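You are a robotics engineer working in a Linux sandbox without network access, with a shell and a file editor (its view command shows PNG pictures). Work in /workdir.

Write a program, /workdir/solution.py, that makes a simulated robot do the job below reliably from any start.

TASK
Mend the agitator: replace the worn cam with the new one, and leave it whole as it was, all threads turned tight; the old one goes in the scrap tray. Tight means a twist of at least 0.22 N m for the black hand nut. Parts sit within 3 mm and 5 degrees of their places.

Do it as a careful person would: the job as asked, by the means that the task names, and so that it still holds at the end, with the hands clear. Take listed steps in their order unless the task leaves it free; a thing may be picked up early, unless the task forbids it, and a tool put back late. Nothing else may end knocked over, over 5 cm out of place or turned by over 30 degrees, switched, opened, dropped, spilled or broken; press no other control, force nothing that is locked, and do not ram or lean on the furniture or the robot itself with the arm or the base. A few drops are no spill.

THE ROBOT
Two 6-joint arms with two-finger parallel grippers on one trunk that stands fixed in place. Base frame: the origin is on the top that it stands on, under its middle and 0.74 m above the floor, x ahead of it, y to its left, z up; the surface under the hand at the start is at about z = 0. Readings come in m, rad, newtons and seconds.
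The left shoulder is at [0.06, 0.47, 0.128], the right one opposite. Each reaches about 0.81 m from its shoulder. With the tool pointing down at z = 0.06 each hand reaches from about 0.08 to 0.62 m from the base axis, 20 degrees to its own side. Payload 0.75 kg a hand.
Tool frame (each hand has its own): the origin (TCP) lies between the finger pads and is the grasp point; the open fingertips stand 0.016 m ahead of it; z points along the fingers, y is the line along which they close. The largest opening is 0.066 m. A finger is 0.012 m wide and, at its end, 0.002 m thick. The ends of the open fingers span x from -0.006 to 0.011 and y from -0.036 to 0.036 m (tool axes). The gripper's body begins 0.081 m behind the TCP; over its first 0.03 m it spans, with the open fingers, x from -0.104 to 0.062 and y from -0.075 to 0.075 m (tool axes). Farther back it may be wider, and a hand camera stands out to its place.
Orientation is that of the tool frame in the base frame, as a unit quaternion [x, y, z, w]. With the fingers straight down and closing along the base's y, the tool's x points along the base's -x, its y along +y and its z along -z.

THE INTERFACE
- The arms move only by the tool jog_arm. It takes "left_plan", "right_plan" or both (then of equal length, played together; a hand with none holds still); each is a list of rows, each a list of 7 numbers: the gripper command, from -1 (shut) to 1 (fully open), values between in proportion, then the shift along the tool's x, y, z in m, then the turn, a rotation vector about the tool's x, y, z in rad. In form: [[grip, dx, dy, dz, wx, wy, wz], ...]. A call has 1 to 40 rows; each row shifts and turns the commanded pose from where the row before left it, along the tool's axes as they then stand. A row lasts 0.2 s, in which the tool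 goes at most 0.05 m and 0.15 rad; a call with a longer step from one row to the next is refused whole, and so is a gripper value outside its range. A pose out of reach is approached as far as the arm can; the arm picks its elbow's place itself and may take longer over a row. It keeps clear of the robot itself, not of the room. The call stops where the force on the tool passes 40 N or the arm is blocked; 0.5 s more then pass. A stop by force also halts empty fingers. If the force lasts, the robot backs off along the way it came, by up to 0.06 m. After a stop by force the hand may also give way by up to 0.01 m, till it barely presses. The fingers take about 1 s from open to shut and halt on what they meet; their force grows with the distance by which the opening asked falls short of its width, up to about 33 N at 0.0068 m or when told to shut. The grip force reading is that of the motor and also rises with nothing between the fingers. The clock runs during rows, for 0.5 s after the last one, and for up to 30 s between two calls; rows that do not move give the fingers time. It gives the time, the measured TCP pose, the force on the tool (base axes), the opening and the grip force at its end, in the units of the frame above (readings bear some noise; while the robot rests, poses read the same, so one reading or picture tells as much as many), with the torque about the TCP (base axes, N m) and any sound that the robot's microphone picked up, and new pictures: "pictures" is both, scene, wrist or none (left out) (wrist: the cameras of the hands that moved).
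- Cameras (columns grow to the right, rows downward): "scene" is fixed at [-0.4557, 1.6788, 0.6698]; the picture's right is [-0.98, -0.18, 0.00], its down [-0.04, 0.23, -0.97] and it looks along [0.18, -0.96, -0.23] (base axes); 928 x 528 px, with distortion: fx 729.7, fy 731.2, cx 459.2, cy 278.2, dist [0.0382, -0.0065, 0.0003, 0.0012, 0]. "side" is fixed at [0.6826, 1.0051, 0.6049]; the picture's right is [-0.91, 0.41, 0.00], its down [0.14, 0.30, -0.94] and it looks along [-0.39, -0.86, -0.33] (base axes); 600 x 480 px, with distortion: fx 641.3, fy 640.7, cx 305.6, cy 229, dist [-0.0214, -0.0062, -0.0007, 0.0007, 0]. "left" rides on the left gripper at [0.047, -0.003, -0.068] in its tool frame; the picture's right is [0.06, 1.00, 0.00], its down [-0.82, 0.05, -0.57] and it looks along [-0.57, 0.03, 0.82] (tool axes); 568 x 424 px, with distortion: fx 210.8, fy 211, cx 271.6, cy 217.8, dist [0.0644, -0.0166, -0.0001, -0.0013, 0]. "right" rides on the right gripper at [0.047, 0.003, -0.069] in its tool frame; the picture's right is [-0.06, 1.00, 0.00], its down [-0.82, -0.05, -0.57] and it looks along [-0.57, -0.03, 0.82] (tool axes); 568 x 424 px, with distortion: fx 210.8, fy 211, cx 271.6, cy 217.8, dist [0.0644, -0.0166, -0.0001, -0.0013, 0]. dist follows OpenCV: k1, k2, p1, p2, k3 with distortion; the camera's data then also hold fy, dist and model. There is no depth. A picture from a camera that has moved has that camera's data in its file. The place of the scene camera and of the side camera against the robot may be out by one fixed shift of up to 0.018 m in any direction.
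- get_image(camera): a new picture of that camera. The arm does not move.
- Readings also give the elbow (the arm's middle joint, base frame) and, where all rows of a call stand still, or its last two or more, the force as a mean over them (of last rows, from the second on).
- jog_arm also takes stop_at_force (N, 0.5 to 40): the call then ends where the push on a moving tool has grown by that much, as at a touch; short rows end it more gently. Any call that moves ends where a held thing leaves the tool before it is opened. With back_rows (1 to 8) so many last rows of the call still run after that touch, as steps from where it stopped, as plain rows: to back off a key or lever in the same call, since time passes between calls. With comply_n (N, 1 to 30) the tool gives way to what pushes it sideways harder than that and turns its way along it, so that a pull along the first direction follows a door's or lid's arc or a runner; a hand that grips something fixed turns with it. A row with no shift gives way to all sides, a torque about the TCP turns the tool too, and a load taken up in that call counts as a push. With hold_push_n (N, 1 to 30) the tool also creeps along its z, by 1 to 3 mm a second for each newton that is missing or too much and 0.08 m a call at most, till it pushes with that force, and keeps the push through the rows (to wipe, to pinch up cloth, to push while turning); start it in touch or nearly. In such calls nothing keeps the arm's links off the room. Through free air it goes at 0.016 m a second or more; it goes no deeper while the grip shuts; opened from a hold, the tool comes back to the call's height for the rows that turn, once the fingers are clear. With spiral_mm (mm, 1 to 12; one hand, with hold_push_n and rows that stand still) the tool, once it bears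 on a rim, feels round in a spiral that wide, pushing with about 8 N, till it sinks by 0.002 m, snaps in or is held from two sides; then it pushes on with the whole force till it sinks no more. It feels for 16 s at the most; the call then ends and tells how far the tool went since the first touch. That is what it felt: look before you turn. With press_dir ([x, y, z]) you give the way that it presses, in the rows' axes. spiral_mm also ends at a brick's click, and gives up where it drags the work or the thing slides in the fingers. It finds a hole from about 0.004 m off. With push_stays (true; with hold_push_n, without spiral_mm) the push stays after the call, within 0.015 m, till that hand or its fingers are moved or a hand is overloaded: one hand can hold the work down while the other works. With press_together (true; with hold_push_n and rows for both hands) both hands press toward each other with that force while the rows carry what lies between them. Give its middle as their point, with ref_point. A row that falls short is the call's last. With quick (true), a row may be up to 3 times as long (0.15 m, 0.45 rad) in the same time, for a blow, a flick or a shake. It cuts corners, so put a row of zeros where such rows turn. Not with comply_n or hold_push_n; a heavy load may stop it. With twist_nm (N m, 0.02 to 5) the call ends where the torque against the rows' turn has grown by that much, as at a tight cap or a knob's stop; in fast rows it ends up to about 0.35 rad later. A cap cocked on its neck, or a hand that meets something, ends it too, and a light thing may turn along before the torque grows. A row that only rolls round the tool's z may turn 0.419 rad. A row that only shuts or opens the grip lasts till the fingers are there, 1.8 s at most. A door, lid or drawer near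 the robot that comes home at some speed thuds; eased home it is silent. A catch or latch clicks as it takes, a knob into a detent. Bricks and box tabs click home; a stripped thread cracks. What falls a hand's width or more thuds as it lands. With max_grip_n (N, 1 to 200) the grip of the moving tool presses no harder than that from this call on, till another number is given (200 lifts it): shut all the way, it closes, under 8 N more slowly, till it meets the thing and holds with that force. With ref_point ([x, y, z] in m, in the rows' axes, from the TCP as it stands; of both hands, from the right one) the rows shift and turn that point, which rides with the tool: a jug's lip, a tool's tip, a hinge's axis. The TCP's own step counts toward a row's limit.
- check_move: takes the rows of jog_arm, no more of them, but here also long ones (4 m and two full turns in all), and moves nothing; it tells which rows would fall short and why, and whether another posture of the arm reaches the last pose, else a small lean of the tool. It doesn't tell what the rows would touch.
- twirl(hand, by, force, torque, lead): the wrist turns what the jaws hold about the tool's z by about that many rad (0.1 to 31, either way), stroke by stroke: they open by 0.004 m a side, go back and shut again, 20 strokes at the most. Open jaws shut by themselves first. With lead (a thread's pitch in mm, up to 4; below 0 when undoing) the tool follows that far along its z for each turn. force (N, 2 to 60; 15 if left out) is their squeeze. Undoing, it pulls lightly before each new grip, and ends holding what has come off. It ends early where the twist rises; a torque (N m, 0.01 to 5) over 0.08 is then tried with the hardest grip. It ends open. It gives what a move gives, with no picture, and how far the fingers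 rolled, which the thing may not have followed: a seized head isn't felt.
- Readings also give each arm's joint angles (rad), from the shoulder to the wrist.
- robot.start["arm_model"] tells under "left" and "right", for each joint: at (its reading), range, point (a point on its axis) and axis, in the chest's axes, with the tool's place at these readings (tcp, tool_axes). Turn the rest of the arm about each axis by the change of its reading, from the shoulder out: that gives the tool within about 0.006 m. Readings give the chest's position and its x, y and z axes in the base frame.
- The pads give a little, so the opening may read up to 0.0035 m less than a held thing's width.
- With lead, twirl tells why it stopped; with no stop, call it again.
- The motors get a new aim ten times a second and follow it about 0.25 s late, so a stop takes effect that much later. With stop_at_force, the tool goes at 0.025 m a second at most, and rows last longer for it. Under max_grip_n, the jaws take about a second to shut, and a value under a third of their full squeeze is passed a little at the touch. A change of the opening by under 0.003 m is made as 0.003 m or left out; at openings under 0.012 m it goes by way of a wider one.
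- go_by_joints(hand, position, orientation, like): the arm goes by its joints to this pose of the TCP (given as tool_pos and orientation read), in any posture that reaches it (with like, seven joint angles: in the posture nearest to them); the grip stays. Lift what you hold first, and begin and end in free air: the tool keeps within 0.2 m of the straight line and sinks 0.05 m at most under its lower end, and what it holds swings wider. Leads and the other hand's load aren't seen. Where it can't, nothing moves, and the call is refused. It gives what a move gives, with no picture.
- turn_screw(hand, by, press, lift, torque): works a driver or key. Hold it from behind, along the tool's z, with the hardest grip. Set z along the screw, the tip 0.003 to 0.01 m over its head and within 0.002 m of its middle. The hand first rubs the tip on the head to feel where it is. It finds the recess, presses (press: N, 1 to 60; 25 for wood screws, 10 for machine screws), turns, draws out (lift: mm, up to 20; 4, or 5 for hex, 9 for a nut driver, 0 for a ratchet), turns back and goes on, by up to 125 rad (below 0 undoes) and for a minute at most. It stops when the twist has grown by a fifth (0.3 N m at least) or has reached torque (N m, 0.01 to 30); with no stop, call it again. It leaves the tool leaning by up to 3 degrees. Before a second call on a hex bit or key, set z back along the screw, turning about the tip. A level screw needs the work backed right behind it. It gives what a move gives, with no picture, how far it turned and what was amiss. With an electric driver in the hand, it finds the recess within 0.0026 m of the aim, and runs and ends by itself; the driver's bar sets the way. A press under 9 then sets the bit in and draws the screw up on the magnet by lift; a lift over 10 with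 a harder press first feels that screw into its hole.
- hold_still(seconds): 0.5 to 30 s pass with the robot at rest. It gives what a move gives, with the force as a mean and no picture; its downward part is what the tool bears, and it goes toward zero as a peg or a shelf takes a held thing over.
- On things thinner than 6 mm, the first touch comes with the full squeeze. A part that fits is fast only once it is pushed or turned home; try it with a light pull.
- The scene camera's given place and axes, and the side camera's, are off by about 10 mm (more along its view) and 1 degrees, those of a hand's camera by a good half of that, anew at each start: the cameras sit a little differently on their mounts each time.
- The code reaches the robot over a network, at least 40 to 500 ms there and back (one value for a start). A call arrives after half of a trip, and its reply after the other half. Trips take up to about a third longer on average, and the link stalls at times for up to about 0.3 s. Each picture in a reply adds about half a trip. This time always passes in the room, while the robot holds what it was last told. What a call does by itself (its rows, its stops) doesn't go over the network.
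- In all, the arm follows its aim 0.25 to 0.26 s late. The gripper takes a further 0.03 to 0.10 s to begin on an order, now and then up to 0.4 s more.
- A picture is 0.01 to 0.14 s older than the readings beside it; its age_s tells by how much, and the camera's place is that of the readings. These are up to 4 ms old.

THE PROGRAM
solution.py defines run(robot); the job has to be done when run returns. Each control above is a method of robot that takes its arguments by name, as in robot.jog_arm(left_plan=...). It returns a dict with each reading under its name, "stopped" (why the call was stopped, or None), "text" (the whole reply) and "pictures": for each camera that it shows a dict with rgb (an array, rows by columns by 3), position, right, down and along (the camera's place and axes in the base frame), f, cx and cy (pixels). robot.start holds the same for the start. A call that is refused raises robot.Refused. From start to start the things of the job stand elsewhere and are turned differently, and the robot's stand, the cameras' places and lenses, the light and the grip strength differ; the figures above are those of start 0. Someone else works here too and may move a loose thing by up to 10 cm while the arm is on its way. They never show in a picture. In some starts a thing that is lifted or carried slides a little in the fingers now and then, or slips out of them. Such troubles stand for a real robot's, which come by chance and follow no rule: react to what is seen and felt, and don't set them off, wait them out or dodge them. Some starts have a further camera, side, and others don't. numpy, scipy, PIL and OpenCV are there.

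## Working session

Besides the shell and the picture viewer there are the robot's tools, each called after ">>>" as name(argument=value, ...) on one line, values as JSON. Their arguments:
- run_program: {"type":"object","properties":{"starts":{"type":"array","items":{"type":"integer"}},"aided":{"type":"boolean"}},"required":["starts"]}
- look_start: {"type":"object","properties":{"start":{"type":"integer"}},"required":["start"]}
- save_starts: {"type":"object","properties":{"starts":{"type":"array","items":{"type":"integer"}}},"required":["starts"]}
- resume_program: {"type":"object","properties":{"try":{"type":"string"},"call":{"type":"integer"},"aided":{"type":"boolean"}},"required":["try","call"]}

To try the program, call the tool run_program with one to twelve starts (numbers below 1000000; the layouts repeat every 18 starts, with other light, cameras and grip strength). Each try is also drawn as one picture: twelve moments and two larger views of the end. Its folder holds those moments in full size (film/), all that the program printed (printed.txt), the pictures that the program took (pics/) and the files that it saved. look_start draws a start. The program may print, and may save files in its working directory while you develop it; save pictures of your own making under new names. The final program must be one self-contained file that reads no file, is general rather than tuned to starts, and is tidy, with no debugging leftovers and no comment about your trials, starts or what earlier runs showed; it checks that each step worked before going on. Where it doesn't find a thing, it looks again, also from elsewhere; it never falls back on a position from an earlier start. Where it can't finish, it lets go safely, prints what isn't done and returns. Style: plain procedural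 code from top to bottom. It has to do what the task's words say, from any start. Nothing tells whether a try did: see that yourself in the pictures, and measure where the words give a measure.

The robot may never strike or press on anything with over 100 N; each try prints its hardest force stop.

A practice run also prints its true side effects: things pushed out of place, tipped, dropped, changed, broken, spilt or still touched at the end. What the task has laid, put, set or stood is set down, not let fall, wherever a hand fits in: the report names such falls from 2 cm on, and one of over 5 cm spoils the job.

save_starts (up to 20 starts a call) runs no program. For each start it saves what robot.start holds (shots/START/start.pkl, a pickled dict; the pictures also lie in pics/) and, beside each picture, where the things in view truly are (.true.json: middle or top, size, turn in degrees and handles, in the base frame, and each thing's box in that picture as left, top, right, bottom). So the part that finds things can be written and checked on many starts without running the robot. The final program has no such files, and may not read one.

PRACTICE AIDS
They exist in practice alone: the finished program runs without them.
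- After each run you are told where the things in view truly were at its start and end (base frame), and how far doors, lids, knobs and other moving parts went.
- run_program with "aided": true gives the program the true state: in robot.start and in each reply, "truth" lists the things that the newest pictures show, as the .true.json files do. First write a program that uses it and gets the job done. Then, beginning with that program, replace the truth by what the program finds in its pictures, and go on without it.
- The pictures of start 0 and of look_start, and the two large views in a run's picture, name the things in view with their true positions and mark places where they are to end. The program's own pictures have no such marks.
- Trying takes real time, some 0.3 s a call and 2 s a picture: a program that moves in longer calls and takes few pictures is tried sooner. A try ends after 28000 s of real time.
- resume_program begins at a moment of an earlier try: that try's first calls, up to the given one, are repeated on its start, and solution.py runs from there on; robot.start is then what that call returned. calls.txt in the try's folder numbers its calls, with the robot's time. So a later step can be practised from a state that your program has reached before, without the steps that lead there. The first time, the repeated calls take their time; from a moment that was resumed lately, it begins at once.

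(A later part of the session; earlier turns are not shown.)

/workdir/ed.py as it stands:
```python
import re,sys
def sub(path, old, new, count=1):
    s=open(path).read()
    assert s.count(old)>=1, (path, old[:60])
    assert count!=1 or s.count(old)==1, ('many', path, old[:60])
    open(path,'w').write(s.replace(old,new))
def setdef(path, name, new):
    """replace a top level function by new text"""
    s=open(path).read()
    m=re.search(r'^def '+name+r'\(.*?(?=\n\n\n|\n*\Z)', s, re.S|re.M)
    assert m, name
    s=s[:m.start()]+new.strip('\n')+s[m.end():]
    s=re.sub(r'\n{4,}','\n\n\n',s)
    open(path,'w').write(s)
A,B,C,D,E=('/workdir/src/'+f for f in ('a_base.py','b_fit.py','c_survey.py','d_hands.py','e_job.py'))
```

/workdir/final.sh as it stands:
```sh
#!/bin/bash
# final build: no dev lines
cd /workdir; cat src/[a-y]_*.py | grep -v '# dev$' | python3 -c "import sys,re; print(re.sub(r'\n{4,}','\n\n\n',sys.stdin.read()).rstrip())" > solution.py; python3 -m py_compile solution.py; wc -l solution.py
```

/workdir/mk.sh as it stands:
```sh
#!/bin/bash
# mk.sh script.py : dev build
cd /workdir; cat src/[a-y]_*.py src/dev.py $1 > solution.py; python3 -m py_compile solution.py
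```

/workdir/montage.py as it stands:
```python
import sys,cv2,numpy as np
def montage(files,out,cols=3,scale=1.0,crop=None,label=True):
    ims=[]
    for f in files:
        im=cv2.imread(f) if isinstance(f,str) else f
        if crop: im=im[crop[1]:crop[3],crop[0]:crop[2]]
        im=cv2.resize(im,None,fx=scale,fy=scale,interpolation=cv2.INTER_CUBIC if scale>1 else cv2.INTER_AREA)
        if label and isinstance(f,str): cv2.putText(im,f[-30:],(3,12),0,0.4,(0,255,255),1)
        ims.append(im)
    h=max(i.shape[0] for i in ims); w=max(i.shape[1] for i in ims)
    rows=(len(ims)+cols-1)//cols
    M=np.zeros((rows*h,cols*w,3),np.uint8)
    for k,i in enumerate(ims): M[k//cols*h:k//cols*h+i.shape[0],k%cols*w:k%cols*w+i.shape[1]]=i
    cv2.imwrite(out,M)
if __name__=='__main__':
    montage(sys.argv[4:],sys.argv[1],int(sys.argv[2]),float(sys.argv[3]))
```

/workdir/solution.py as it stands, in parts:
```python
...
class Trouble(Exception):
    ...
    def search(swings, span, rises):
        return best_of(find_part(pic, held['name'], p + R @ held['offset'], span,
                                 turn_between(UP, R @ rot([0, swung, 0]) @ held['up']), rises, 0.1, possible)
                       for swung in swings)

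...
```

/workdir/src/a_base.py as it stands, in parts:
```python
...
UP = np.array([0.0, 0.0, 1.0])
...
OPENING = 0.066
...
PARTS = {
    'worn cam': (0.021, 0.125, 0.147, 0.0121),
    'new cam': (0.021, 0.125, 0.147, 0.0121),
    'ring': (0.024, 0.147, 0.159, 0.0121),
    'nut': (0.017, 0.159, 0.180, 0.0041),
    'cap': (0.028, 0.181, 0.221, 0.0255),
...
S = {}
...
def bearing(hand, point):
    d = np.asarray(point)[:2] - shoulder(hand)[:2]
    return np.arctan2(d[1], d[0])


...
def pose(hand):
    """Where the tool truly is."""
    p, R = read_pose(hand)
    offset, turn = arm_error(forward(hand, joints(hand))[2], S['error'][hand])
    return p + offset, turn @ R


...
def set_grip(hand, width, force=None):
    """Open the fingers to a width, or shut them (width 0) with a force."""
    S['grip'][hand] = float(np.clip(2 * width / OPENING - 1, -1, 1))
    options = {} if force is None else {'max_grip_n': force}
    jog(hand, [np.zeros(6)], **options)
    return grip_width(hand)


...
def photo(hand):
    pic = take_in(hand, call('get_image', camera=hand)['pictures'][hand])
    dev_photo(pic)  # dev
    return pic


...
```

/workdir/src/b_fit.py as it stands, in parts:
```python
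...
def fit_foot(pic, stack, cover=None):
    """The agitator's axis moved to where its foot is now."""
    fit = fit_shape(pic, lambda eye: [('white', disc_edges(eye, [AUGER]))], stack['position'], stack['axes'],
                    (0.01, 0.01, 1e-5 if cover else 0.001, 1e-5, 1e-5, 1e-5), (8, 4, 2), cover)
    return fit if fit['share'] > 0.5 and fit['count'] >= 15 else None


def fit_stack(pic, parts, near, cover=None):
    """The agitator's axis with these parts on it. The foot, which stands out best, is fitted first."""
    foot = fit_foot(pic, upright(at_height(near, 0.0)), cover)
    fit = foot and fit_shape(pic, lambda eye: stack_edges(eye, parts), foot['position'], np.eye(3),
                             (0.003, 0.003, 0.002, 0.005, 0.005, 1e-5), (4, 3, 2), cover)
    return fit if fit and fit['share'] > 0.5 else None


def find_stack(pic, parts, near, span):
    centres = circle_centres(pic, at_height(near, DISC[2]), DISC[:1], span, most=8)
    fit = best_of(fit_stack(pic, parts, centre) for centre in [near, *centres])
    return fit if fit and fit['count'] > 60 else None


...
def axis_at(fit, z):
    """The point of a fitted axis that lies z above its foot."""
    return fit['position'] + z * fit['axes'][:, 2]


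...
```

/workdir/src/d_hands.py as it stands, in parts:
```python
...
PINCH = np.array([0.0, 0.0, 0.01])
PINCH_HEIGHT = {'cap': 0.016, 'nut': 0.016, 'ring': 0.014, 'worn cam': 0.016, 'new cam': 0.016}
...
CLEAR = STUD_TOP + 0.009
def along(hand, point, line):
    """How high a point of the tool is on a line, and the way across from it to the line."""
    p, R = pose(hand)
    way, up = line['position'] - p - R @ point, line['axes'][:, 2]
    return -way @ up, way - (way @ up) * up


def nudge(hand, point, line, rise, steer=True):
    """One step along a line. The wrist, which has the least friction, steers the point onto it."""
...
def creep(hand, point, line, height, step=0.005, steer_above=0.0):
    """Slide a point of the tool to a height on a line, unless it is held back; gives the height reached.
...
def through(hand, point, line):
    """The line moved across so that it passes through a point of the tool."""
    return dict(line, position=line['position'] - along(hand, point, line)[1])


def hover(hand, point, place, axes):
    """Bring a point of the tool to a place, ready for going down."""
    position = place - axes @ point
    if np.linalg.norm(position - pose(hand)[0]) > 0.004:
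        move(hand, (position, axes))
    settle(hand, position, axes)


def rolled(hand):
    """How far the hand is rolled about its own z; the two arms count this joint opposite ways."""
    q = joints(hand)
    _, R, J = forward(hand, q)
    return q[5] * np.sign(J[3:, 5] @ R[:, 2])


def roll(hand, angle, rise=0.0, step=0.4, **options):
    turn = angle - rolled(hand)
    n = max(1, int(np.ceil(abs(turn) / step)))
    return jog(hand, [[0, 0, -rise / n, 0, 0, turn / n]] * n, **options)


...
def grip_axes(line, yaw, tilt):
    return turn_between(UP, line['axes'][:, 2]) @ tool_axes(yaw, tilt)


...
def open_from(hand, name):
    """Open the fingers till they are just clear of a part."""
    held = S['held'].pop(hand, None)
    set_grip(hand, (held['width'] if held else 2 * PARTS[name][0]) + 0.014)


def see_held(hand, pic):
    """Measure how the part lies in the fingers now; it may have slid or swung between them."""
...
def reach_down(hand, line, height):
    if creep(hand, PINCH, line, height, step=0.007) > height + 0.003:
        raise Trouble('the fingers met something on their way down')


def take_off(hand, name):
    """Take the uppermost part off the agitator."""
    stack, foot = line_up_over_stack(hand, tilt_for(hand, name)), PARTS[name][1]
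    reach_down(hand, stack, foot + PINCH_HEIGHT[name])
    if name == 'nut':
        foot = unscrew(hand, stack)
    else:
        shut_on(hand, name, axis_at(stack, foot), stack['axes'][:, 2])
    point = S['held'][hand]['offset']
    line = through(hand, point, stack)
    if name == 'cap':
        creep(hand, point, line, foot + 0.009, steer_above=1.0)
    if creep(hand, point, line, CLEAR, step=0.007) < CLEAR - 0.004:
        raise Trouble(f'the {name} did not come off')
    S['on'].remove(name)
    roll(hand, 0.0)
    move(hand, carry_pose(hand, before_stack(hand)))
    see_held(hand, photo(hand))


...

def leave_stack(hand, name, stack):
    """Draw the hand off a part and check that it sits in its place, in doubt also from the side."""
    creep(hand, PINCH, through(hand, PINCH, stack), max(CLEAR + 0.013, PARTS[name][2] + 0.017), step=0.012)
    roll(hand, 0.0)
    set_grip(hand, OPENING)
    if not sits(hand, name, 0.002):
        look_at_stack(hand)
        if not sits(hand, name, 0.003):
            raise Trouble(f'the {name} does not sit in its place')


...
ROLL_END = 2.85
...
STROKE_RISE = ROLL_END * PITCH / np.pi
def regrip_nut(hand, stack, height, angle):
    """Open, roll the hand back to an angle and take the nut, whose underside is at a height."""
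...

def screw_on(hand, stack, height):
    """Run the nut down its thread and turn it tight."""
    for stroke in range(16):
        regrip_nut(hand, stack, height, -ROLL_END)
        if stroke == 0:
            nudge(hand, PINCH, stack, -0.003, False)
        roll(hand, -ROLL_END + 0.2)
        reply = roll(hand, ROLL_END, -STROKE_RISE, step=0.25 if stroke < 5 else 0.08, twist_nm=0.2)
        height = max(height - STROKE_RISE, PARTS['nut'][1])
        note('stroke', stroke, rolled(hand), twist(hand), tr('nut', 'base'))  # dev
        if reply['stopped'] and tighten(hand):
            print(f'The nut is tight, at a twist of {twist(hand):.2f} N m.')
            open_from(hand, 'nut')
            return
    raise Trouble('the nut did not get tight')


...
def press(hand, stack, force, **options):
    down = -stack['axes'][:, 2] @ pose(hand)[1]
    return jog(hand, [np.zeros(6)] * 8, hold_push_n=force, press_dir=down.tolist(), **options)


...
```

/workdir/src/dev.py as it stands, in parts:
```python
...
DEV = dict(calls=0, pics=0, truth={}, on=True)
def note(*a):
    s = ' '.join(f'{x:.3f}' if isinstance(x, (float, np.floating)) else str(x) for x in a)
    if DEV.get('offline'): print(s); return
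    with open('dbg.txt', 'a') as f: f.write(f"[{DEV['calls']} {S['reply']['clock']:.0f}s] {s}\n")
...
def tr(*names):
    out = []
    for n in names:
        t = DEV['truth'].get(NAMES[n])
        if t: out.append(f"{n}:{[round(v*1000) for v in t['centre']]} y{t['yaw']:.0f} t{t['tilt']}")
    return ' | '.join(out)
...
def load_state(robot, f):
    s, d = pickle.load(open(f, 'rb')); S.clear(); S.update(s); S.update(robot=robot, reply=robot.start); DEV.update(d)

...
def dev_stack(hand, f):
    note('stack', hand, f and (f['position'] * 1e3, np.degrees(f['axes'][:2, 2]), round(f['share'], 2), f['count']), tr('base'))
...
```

```bash
cd /workdir && head -24 runs/036_start218/dbg.txt | cut -c1-200; grep -E "base yaw|stroke|tighten|pull|>>" runs/036_start218/dbg.txt | cut -c1-220; grep "   \. " runs/036_start218/dbg.txt | awk 'NR%12==1' | cut -c1-220
```

```text
[513 746s] clock: 745.9
left_tool_pos: [0.2357, -0.0321, 0.1]
left_orientation: [0.443, 0.558, -0.381, 0.589]
left_force: [1.0, -1.1, 17.3]
left_still pressing with: 15
left_torque: [0.02, -0.13, -0.12]
left_grip_width: 0.0471
left_grasp_force: 31.4
left_joint angles: [1.227, 0.475, 0.0, 2.173, -0.019, -1.061, -0.087]
left_elbow: [0.1241, 0.2911, 0.367]
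right_tool_pos: [0.2238, -0.0111, 0.1847]
right_orientation: [0.938, -0.338, 0.08, 0.006]
right_force: [-1.0, -1.7, -1.4]
right_torque: [0.02, -0.05, -0.08]
right_grip_width: 0.0
right_grasp_force: 26.2
right_joint angles: [1.293, 0.478, 0.0, 1.042, -0.159, 1.642, -1.169]
right_elbow: [0.1119, -0.286, 0.3669]
right joints allow a turn about the tool's z of: [4.189, -1.745]
chest position: [-0.0, -0.0001, 0.1278]
chest axes: [[1.0, 0.0, 0.0001], [0.0, 1.0, 0.0], [-0.0001, 0.0, 1.0]]
stopped in row 7 (right hand): the held thing left the tool; the commanded pose is now the measured one
[514 748s]    base yaw base:[240, -24, 96] y-103 t0 | auger:[239, -24, 90] y-129 t0 | nut:[240, -24, 177] y-21 t0 [0.4, -0.4, 17.6] [-1.4, -3.5, -1.8]
[514 748s]    . jog_arm L [0.4, -0.4, 17.6] 0.100 R [-1.4, -3.5, -1.8] 0.000 -1.170 0.065 base:[240, -24, 96] y-103 t0 | auger:[239, -24, 90] y-129 t0 | nut:[240, -24, 177] y-21 t0
[514 748s]    base yaw base:[240, -24, 96] y-103 t0 | auger:[239, -24, 90] y-129 t0 | nut:[240, -24, 177] y-21 t0 [0.4, -0.4, 17.6] [-1.4, -3.5, -1.8]
[582 871s] pull 12.476 [-2.4, -6.2, -3.3] nut:[239, -25, 190] y112 t2
[622 924s] stroke 0 2.845 0.075 nut:[240, -24, 176] y-16 t0 | base:[240, -24, 96] y-103 t0
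[629 939s] stroke 1 2.848 0.052 nut:[240, -24, 175] y15 t0 | base:[240, -24, 96] y-103 t0
[636 954s] stroke 2 2.847 0.113 nut:[240, -24, 173] y47 t0 | base:[240, -24, 96] y-103 t0
[641 967s] stroke 3 2.845 0.106 nut:[240, -24, 172] y82 t0 | base:[240, -24, 96] y-104 t0
[646 979s] stroke 4 2.848 0.096 nut:[240, -24, 171] y117 t0 | base:[240, -24, 96] y-104 t0
[654 1005s] stroke 5 2.855 0.110 nut:[240, -24, 170] y152 t0 | base:[240, -24, 96] y-104 t0
[659 1021s]    >> jog_arm {'twist_nm': 0.2} ['stopped in row 40 (right hand): the torque grew by the amount asked; the commanded pose is now the measured one']
[659 1021s] stroke 6 0.520 -0.381 nut:[240, -24, 169] y-38 t0 | base:[240, -24, 96] y-104 t0
[659 1021s] tighten 0.520 -0.381
[660 1022s] tighten 0.520 0.120
[661 1023s] tighten 0.546 0.488
[514 748s]    . jog_arm L [0.4, -0.4, 17.6] 0.100 R [-1.4, -3.5, -1.8] 0.000 -1.170 0.065 base:[240, -24, 96] y-103 t0 | auger:[239, -24, 90] y-129 t0 | nut:[240, -24, 177] y-21 t0
[526 767s]    . jog_arm L [0.1, 1.8, 16.7] 0.100 R [1.5, 2.5, 2.5] -0.070 -0.040 0.065 base:[240, -24, 96] y-103 t0 | auger:[239, -24, 90] y-129 t0 | nut:[240, -24, 177] y-21 t0
[538 783s]    . jog_arm L [1.2, 0.2, 16.6] 0.100 R [3.6, 8.3, 2.1] -0.030 -0.030 0.065 base:[240, -24, 96] y-103 t0 | auger:[239, -24, 90] y-129 t0 | nut:[240, -24, 177] y-21 t0
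[550 801s]    . jog_arm L [0.4, 2.1, 17.6] 0.100 R [1.5, -0.2, -1.0] -0.040 -2.860 0.046 base:[240, -24, 96] y-103 t0 | auger:[239, -24, 90] y-129 t0 | nut:[240, -24, 177] y-50 t0
[562 826s]    . jog_arm L [-0.5, -1.5, 18.5] 0.100 R [-1.9, -5.2, -2.9] -0.060 -2.840 0.046 base:[240, -24, 96] y-103 t0 | auger:[239, -24, 90] y-129 t0 | nut:[240, -25, 177] y-118 t0
[574 853s]    . jog_arm L [-0.5, 1.0, 16.8] 0.100 R [0.6, -3.9, -1.1] 0.050 2.840 0.047 base:[240, -24, 96] y-103 t0 | auger:[239, -24, 90] y-129 t0 | nut:[239, -24, 177] y178 t0
[586 876s]    . jog_arm L [0.4, 0.5, 14.8] 0.100 R [-2.5, -6.8, -3.5] 0.040 -0.020 0.032 base:[240, -24, 96] y-103 t0 | auger:[239, -24, 90] y-129 t0 | nut:[240, -22, 210] y-49 t3
[598 892s]    . jog_arm L [-0.9, -0.1, 16.3] 0.100 R [2.5, 9.1, 2.9] -0.030 -0.020 0.032 base:[240, -24, 96] y-103 t0 | auger:[239, -24, 90] y-129 t0 | nut:[241, -25, 208] y-48 t1
[610 904s]    . jog_arm L [0.0, 1.2, 18.1] 0.100 R [0.9, 8.4, 4.6] 0.020 -0.020 0.032 base:[240, -24, 96] y-103 t0 | auger:[239, -24, 90] y-129 t0 | nut:[240, -24, 177] y-48 t0
[622 924s]    . jog_arm L [1.3, 1.4, 15.3] 0.100 R [-0.6, -0.1, 1.7] 0.070 2.840 0.032 base:[240, -24, 96] y-103 t0 | auger:[240, -24, 90] y-129 t0 | nut:[240, -24, 176] y-16 t0
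[634 947s]    . jog_arm L [-0.6, -0.1, 16.5] 0.100 R [-0.9, -1.4, -0.6] -0.030 -2.840 0.032 base:[240, -24, 96] y-103 t0 | auger:[240, -24, 90] y-129 t0 | nut:[240, -24, 175] y15 t0
[646 979s]    . jog_arm L [0.0, 2.5, 18.7] 0.100 R [0.0, -0.2, 0.0] 0.090 2.850 0.031 base:[240, -24, 96] y-104 t0 | auger:[240, -24, 90] y-129 t0 | nut:[240, -24, 171] y117 t0
[658 1012s]    . jog_arm L [0.2, 0.6, 17.2] 0.100 R [0.9, 3.3, 1.0] 0.080 -2.670 0.032 base:[240, -24, 96] y-104 t0 | auger:[240, -24, 90] y-130 t0 | nut:[240, -24, 170] y142 t0
```

```bash
cd /workdir && cat > r3.py <<'EOF'
_dc = dev_call
def dev_call(name, arguments, reply):
    _dc(name, arguments, reply)
    r = S['reply']
    note('   .', name, 'L', r['left_force'], 'R', r['right_force'], r['right_torque'][2], round(rolled('right'), 2), r['right_grip_width'], pose('right')[0] * 1e3, tr('base', 'new cam', 'nut'))
def run(robot):
    load_state(robot, '/workdir/runs/035_start218/ready_24.pkl')
    S.update(on=['new cam', 'ring'], holding='left', pressing=True, tried=[], done=7, grip={'left': -1.0, 'right': -1.0})
    DEV['calls'] = 486
    hand = 'right'
    S['held'][hand] = dict(name='nut', width=0.032, offset=np.array([0, 0, 0.026]), up=np.array([0, 0, -1.0]))
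    try:
        pic = photo(hand)
        cover = see_held(hand, pic)
        stack = fit_stack(pic, S['on'], np.array([.238, -.024, 0]), cover) or find_stack(pic, S['on'], S['stack'][hand]['position'], 0.03)
        dev_stack(hand, stack)
        note(along(hand, S['held'][hand]['offset'], stack))
        press(hand, stack, 10, spiral_mm=4)
        height = along(hand, S['held'][hand]['offset'], stack)[0]
        note(height)
        open_from(hand, 'nut')
        for k in range(2):
            regrip_nut(hand, stack, height, -ROLL_END)
            if k == 0:
                nudge(hand, PINCH, stack, -0.003, False)
            roll(hand, ROLL_END, -STROKE_RISE, step=0.25, twist_nm=0.2)
    except Exception:
        note('GAVE UP', traceback.format_exc()[-900:])
EOF
./mk.sh r3.py; python3 - <<'EOF'
from montage import montage
n='517 519 523'.split()
montage([f'runs/034_start218/pics/{k}_right.png' for k in n],'/tmp/m.png',3,1.8,(160,20,400,300))
EOF
```

```text
(no output)
```

>>> resume_program(try="034_start218", call=486, aided=true)

```text
start 218: the program ran to its end; ended at 733 s after 18 calls; force stops 0; side effects: agitator auger is still touched; agitator nut is still touched; picture: runs/037_start218/film.png
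truly, at the start (base frame, m): agitator base middle [0.228, -0.017, 0.096], turned -127.0 degrees; agitator auger middle [0.228, -0.017, 0.09], turned -127.0 degrees; new cam middle [0.295, 0.285, 0.016], turned -90.0 degrees; thrust ring middle [0.228, -0.017, 0.153], turned -127.0 degrees; black hand nut middle [0.228, -0.017, 0.169], turned -127.0 degrees; blue softener cap middle [0.228, -0.017, 0.201], turned -127.0 degrees; worn cam middle [0.228, -0.017, 0.136], turned -127.0 degrees; scrap tray top [0.307, -0.251, 0.005], turned -83.0 degrees; scrap tray middle [0.307, -0.251, 0.015], turned -83.0 degrees; spares tray middle [0.315, 0.24, 0.007], turned -90.0 degrees; agitator leaflet middle [0.528, -0.023, 0.133], turned -93.0 degrees
truly, at the end (base frame, m): agitator base middle [0.242, -0.022, 0.096], turned -117.0 degrees; agitator auger middle [0.242, -0.023, 0.09], turned -128.0 degrees; new cam middle [0.242, -0.022, 0.136], turned -117.0 degrees; thrust ring middle [0.242, -0.023, 0.153], turned -127.0 degrees; black hand nut middle [0.241, -0.021, 0.178], turned -26.0 degrees; blue softener cap middle [0.119, -0.148, 0.02], turned -117.0 degrees; worn cam middle [0.307, -0.25, 0.016], turned -153.0 degrees; scrap tray top [0.307, -0.251, 0.005], turned -83.0 degrees; scrap tray middle [0.307, -0.251, 0.015], turned -83.0 degrees; agitator leaflet middle [0.528, -0.023, 0.133], turned -93.0 degrees; spares tray middle [0.315, 0.24, 0.007], turned -90.0 degrees
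```

```bash
cd /workdir && cut -c1-330 runs/037_start218/dbg.txt; grep -h -A1 "spiral" runs/02[5-9]*/dbg.txt runs/033*/dbg.txt | cut -c1-330 | grep -v '^--' | head -50
```

```text
[487 678s]    base yaw base:[232, -25, 96] y-128 t0 | auger:[233, -25, 90] y-129 t0 | nut:[233, -26, 189] y178 t1 [-1.3, -0.2, 16.4] [0.8, 9.0, 5.6]
[487 678s]    . get_image L [-1.3, -0.2, 16.4] R [0.8, 9.0, 5.6] -0.030 -0.030 0.031 [222.39 -14.74 205.06] base:[232, -25, 96] y-128 t0 | new cam:[232, -25, 136] y-118 t0 | nut:[233, -26, 189] y178 t1
[487 678s] held nut [-1.42 -0.05 24.95] [ 0.77 -0.28] 0.669 81 [55.42 56.08 55.44]
[487 678s] stack right (array([223.07, -12.58,   1.21]), array([-0.07, -0.31]), np.float64(0.6), 145) base:[232, -25, 96] y-128 t0
[487 678s] (np.float64(0.17891507893076314), array([-0., -0., -0.]))
[488 697s]    >> jog_arm {'hold_push_n': 10, 'press_dir': [0.0038092795782105593, 0.0002718330611605922, 0.999992707721352], 'spiral_mm': 4} ['the right tool went since the first touch: [-0.0002, -0.0013, -0.0008]']
[488 697s]    . jog_arm L [-1.4, 0.9, 16.8] R [5.7, 1.8, 14.3] -0.070 0.030 0.031 [222.61 -16.27 191.96] base:[233, -27, 96] y-128 t0 | new cam:[232, -26, 136] y-118 t0 | nut:[233, -27, 177] y174 t0
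[488 697s] 0.166
[489 698s]    . jog_arm L [-2.3, 1.3, 16.3] R [2.9, -0.8, 4.0] -0.060 0.030 0.047 [215.57 -13.83 185.19] base:[233, -27, 96] y-128 t0 | new cam:[232, -26, 136] y-118 t0 | nut:[233, -27, 177] y174 t0
[490 699s]    . jog_arm L [-1.8, 0.6, 16.0] R [2.1, -0.2, 3.1] -0.010 0.030 0.047 [215.57 -13.83 184.89] base:[233, -27, 96] y-128 t0 | new cam:[232, -26, 136] y-118 t0 | nut:[233, -27, 177] y174 t0
[491 702s]    base yaw base:[242, -22, 96] y-124 t0 | auger:[242, -22, 90] y-128 t0 | nut:[242, -22, 177] y-176 t0 [-1.3, 6.7, 16.1] [-2.4, -11.6, 5.4]
[491 702s]    . jog_arm L [-1.3, 6.7, 16.1] R [-2.4, -11.6, 5.4] -0.500 -2.820 0.047 [209.42 -19.38 179.6 ] base:[242, -22, 96] y-124 t0 | new cam:[242, -22, 136] y-117 t0 | nut:[242, -22, 177] y-176 t0
[492 703s]    . jog_arm L [0.5, 6.0, 17.1] R [-4.5, -15.0, -3.7] -0.400 -2.830 0.047 [210.01 -19.68 179.57] base:[243, -22, 96] y-124 t0 | new cam:[242, -22, 136] y-117 t0 | nut:[243, -22, 177] y-176 t0
[493 704s]    . jog_arm L [-0.1, 1.7, 16.0] R [0.3, -7.5, -2.8] -0.080 -2.850 0.047 [218.03 -14.74 184.39] base:[243, -22, 96] y-124 t0 | new cam:[242, -22, 136] y-117 t0 | nut:[242, -21, 182] y-141 t2
[494 705s]    . jog_arm L [0.3, 1.4, 16.2] R [0.1, -7.4, -2.4] -0.050 -2.850 0.046 [220.84 -12.27 190.69] base:[243, -22, 96] y-124 t0 | new cam:[242, -22, 136] y-117 t0 | nut:[242, -21, 185] y-128 t4
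[495 706s]    . jog_arm L [-0.3, 3.6, 15.7] R [1.2, -5.0, 0.5] -0.090 -2.850 0.032 [227.41 -15.18 190.79] base:[243, -22, 96] y-124 t0 | new cam:[242, -22, 136] y-117 t0 | nut:[242, -21, 185] y-124 t3
[495 706s] shut right [227.41 -15.18 190.79] z [ 4.5  -0.19] yaw -127.124 F [1.2, -5.0, 0.5] Tz -0.090 w 31.600 32.900 nut:[242, -21, 185] y-124 t3 | base:[243, -22, 96] y-124 t0
[496 707s]    . jog_arm L [-2.0, 6.2, 16.3] R [0.8, -4.1, 4.2] -0.130 -2.850 0.032 [227.72 -15.09 190.25] base:[243, -22, 96] y-124 t0 | new cam:[242, -22, 136] y-117 t0 | nut:[243, -21, 185] y-124 t4
[497 715s]    . jog_arm L [-1.7, 6.8, 16.6] R [-1.2, -12.2, 0.9] 0.100 2.830 0.032 [227.08 -18.91 185.02] base:[237, -24, 96] y-123 t0 | new cam:[237, -25, 136] y-117 t0 | nut:[237, -24, 179] y-90 t4
[498 716s]    . jog_arm L [-0.1, 1.7, 16.1] R [0.0, -5.4, -2.6] -0.010 2.840 0.046 [221.17 -12.41 184.85] base:[237, -24, 96] y-123 t0 | new cam:[237, -25, 136] y-117 t0 | nut:[237, -24, 177] y-98 t0
[499 720s]    base yaw base:[250, -19, 96] y-117 t0 | auger:[250, -19, 90] y-126 t0 | nut:[250, -19, 177] y-92 t0 [1.4, 9.2, 16.9] [-3.6, -12.1, -0.2]
[499 720s]    . jog_arm L [1.4, 9.2, 16.9] R [-3.6, -12.1, -0.2] -0.440 -2.820 0.046 [218.77 -14.84 186.81] base:[250, -19, 96] y-117 t0 | new cam:[250, -19, 136] y-116 t0 | nut:[250, -19, 177] y-92 t0
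[500 721s]    . jog_arm L [1.5, 7.3, 17.3] R [-4.7, -13.0, -0.8] -0.440 -2.830 0.046 [218.98 -15.04 186.76] base:[250, -19, 96] y-117 t0 | new cam:[251, -19, 136] y-116 t0 | nut:[250, -19, 177] y-92 t0
[501 722s]    . jog_arm L [3.0, 0.0, 15.9] R [-2.4, -8.8, -3.8] -0.140 -2.840 0.046 [222.62 -14.11 189.69] base:[250, -19, 96] y-117 t0 | new cam:[251, -19, 136] y-116 t0 | nut:[250, -18, 177] y-92 t0
[502 723s]    . jog_arm L [1.7, 3.1, 18.1] R [-0.5, -8.8, -3.6] -0.090 -2.840 0.046 [226.64 -10.08 196.28] base:[250, -19, 96] y-117 t0 | new cam:[250, -19, 136] y-116 t0 | nut:[250, -18, 178] y-68 t6
[503 724s]    . jog_arm L [1.1, 5.1, 16.5] R [1.5, -9.3, -0.2] -0.100 -2.850 0.032 [232.99 -12.75 197.83] base:[250, -19, 96] y-117 t0 | new cam:[250, -19, 136] y-116 t0 | nut:[250, -18, 179] y-61 t6
[503 724s] shut right [232.99 -12.75 197.83] z [5.78 0.57] yaw -127.572 F [1.5, -9.3, -0.2] Tz -0.100 w 31.600 32.800 nut:[250, -18, 179] y-61 t6 | base:[250, -19, 96] y-117 t0
[504 733s]    . jog_arm L [-1.8, 9.7, 18.1] R [-1.6, -12.7, 2.9] 0.020 2.830 0.031 [229.8  -16.96 197.38] base:[242, -22, 96] y-117 t0 | new cam:[242, -22, 136] y-117 t0 | nut:[241, -21, 178] y-25 t6
[349 497s]    >> jog_arm {'hold_push_n': 10, 'press_dir': [0.04906847368956691, 0.007134576358451633, 0.9987699348248135], 'spiral_mm': 4} ['the left tool went since the first touch: [0.0004, -0.0018, -0.0034]']
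[349 497s] put on ring 143.774 ring:[263, 34, 153] y-90 t0 | base:[263, 35, 96] y-87 t0
[630 810s]    >> jog_arm {'hold_push_n': 10, 'press_dir': [0.038762943581168205, 0.015699983879876804, 0.9991250896214618], 'spiral_mm': 4} ['the left tool went since the first touch: [0.0001, 0.002, -0.0009]']
[630 810s] put on nut 165.581 nut:[211, 11, 177] y-144 t0 | base:[211, 11, 96] y-108 t0
[498 755s]    >> jog_arm {'hold_push_n': 10, 'press_dir': [-0.015409868797253132, 0.012501804270931997, 0.9998031010322097], 'spiral_mm': 4} ['the left tool went since the first touch: [-0.0012, 0.0019, -0.0003]']
[498 755s] put on cap 182.713 cap:[254, 25, 202] y-81 t1 | base:[255, 25, 96] y-82 t0
[279 367s]    >> jog_arm {'hold_push_n': 10, 'press_dir': [0.003981940535223678, 0.013738157125498172, 0.9998976983613717], 'spiral_mm': 4} ['the left tool went since the first touch: [0.0014, -0.0016, -0.003]']
[279 367s] put on new cam 122.398 new cam:[247, 18, 136] y-117 t0 | base:[247, 18, 96] y-105 t0
[335 437s]    >> jog_arm {'hold_push_n': 10, 'press_dir': [0.007351202476437393, 0.003637025466680055, 0.9999663653683083], 'spiral_mm': 4} ['the left tool went since the first touch: [0.0028, -0.0003, -0.001]']
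[335 437s] put on ring 146.529 ring:[250, 18, 153] y-102 t0 | base:[251, 18, 96] y-105 t0
[407 581s]    >> jog_arm {'hold_push_n': 10, 'press_dir': [0.4474016534908129, 0.005792781368113428, 0.8943143765688372], 'spiral_mm': 4} ['the left tool went since the first touch: [0.0, -0.0002, -0.0017]']
[407 581s] put on new cam 122.781 new cam:[182, -115, 136] y140 t0 | base:[182, -116, 96] y-78 t0
[300 436s]    >> jog_arm {'hold_push_n': 10, 'press_dir': [0.0730795417043104, 0.029795014436483594, 0.9968809546274908], 'spiral_mm': 4} ['the left tool went since the first touch: [-0.0001, 0.0001, -0.0083]', 'stopped in row 8 (left hand): it sank and bears again, or is held from two sides; the commanded pose is now the measur
[300 436s] put on new cam 126.480 new cam:[263, 32, 137] y-112 t3 | base:[263, 32, 96] y-87 t0
[409 523s]    >> jog_arm {'hold_push_n': 10, 'press_dir': [0.017967677468972234, -0.007120069289415765, 0.9998132161457381], 'spiral_mm': 4} ['the right tool went since the first touch: [0.0002, 0.0006, -0.0127]', 'stopped in row 8 (right hand): it sank and bears again, or is held from two sides; the commanded pose is now the me
[409 523s] put on nut 166.881 nut:[234, -34, 177] y175 t0 | base:[234, -34, 96] y-139 t0
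[293 459s]    >> jog_arm {'hold_push_n': 10, 'press_dir': [0.6555645621718864, 0.03682416338241416, 0.7542407346567596], 'spiral_mm': 4} ['the left tool went since the first touch: [0.0002, 0.0009, -0.0238]', 'stopped in row 8 (left hand): it sank and bears again, or is held from two sides; the commanded pose is now the measured
[293 459s] put on new cam 136.903 new cam:[179, -105, 137] y-129 t2 | base:[179, -105, 96] y-80 t0
[372 577s]    >> jog_arm {'hold_push_n': 10, 'press_dir': [0.4096661967948619, 0.002795202294167686, 0.9122312174266831], 'spiral_mm': 4} ['the left tool went since the first touch: [-0.0003, 0.0017, -0.0285]', 'stopped in row 8 (left hand): it sank and bears again, or is held from two sides; the commanded pose is now the measur
[372 577s] put on new cam 123.658 new cam:[179, -102, 136] y-39 t0 | base:[178, -101, 96] y-80 t0
[281 368s]    >> jog_arm {'hold_push_n': 10, 'press_dir': [0.18693302620158136, 0.006293655052795963, 0.9823524996767682], 'spiral_mm': 4} ['the left tool went since the first touch: [0.0004, 0.0012, -0.0022]']
[281 368s] put on new cam 122.686 new cam:[195, -48, 136] y-126 t0 | base:[195, -49, 96] y-101 t0
[442 650s]    >> jog_arm {'hold_push_n': 10, 'press_dir': [0.03551074664815428, 0.011371105215554515, 0.9993046006291916], 'spiral_mm': 4} ['the left tool went since the first touch: [-0.0001, -0.0003, -0.0122]', 'stopped in row 8 (left hand): it sank and bears again, or is held from two sides; the commanded pose is now the meas
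[442 650s] put on nut 166.787 nut:[262, 33, 177] y-136 t0 | base:[262, 33, 96] y-87 t0
[275 368s]    >> jog_arm {'hold_push_n': 10, 'press_dir': [0.015754422747668136, 0.019496200815887273, 0.9996857987976193], 'spiral_mm': 4} ['the left tool went since the first touch: [-0.0004, -0.0007, -0.0015]']
[275 368s] put on new cam 123.996 
[280 400s]    >> jog_arm {'hold_push_n': 10, 'press_dir': [0.00942039996553242, 0.007983230699303423, 0.9999237591397113], 'spiral_mm': 4} ['the left tool went since the first touch: [0.0007, 0.0008, -0.0007]']
[280 400s] put on new cam 124.059 
```

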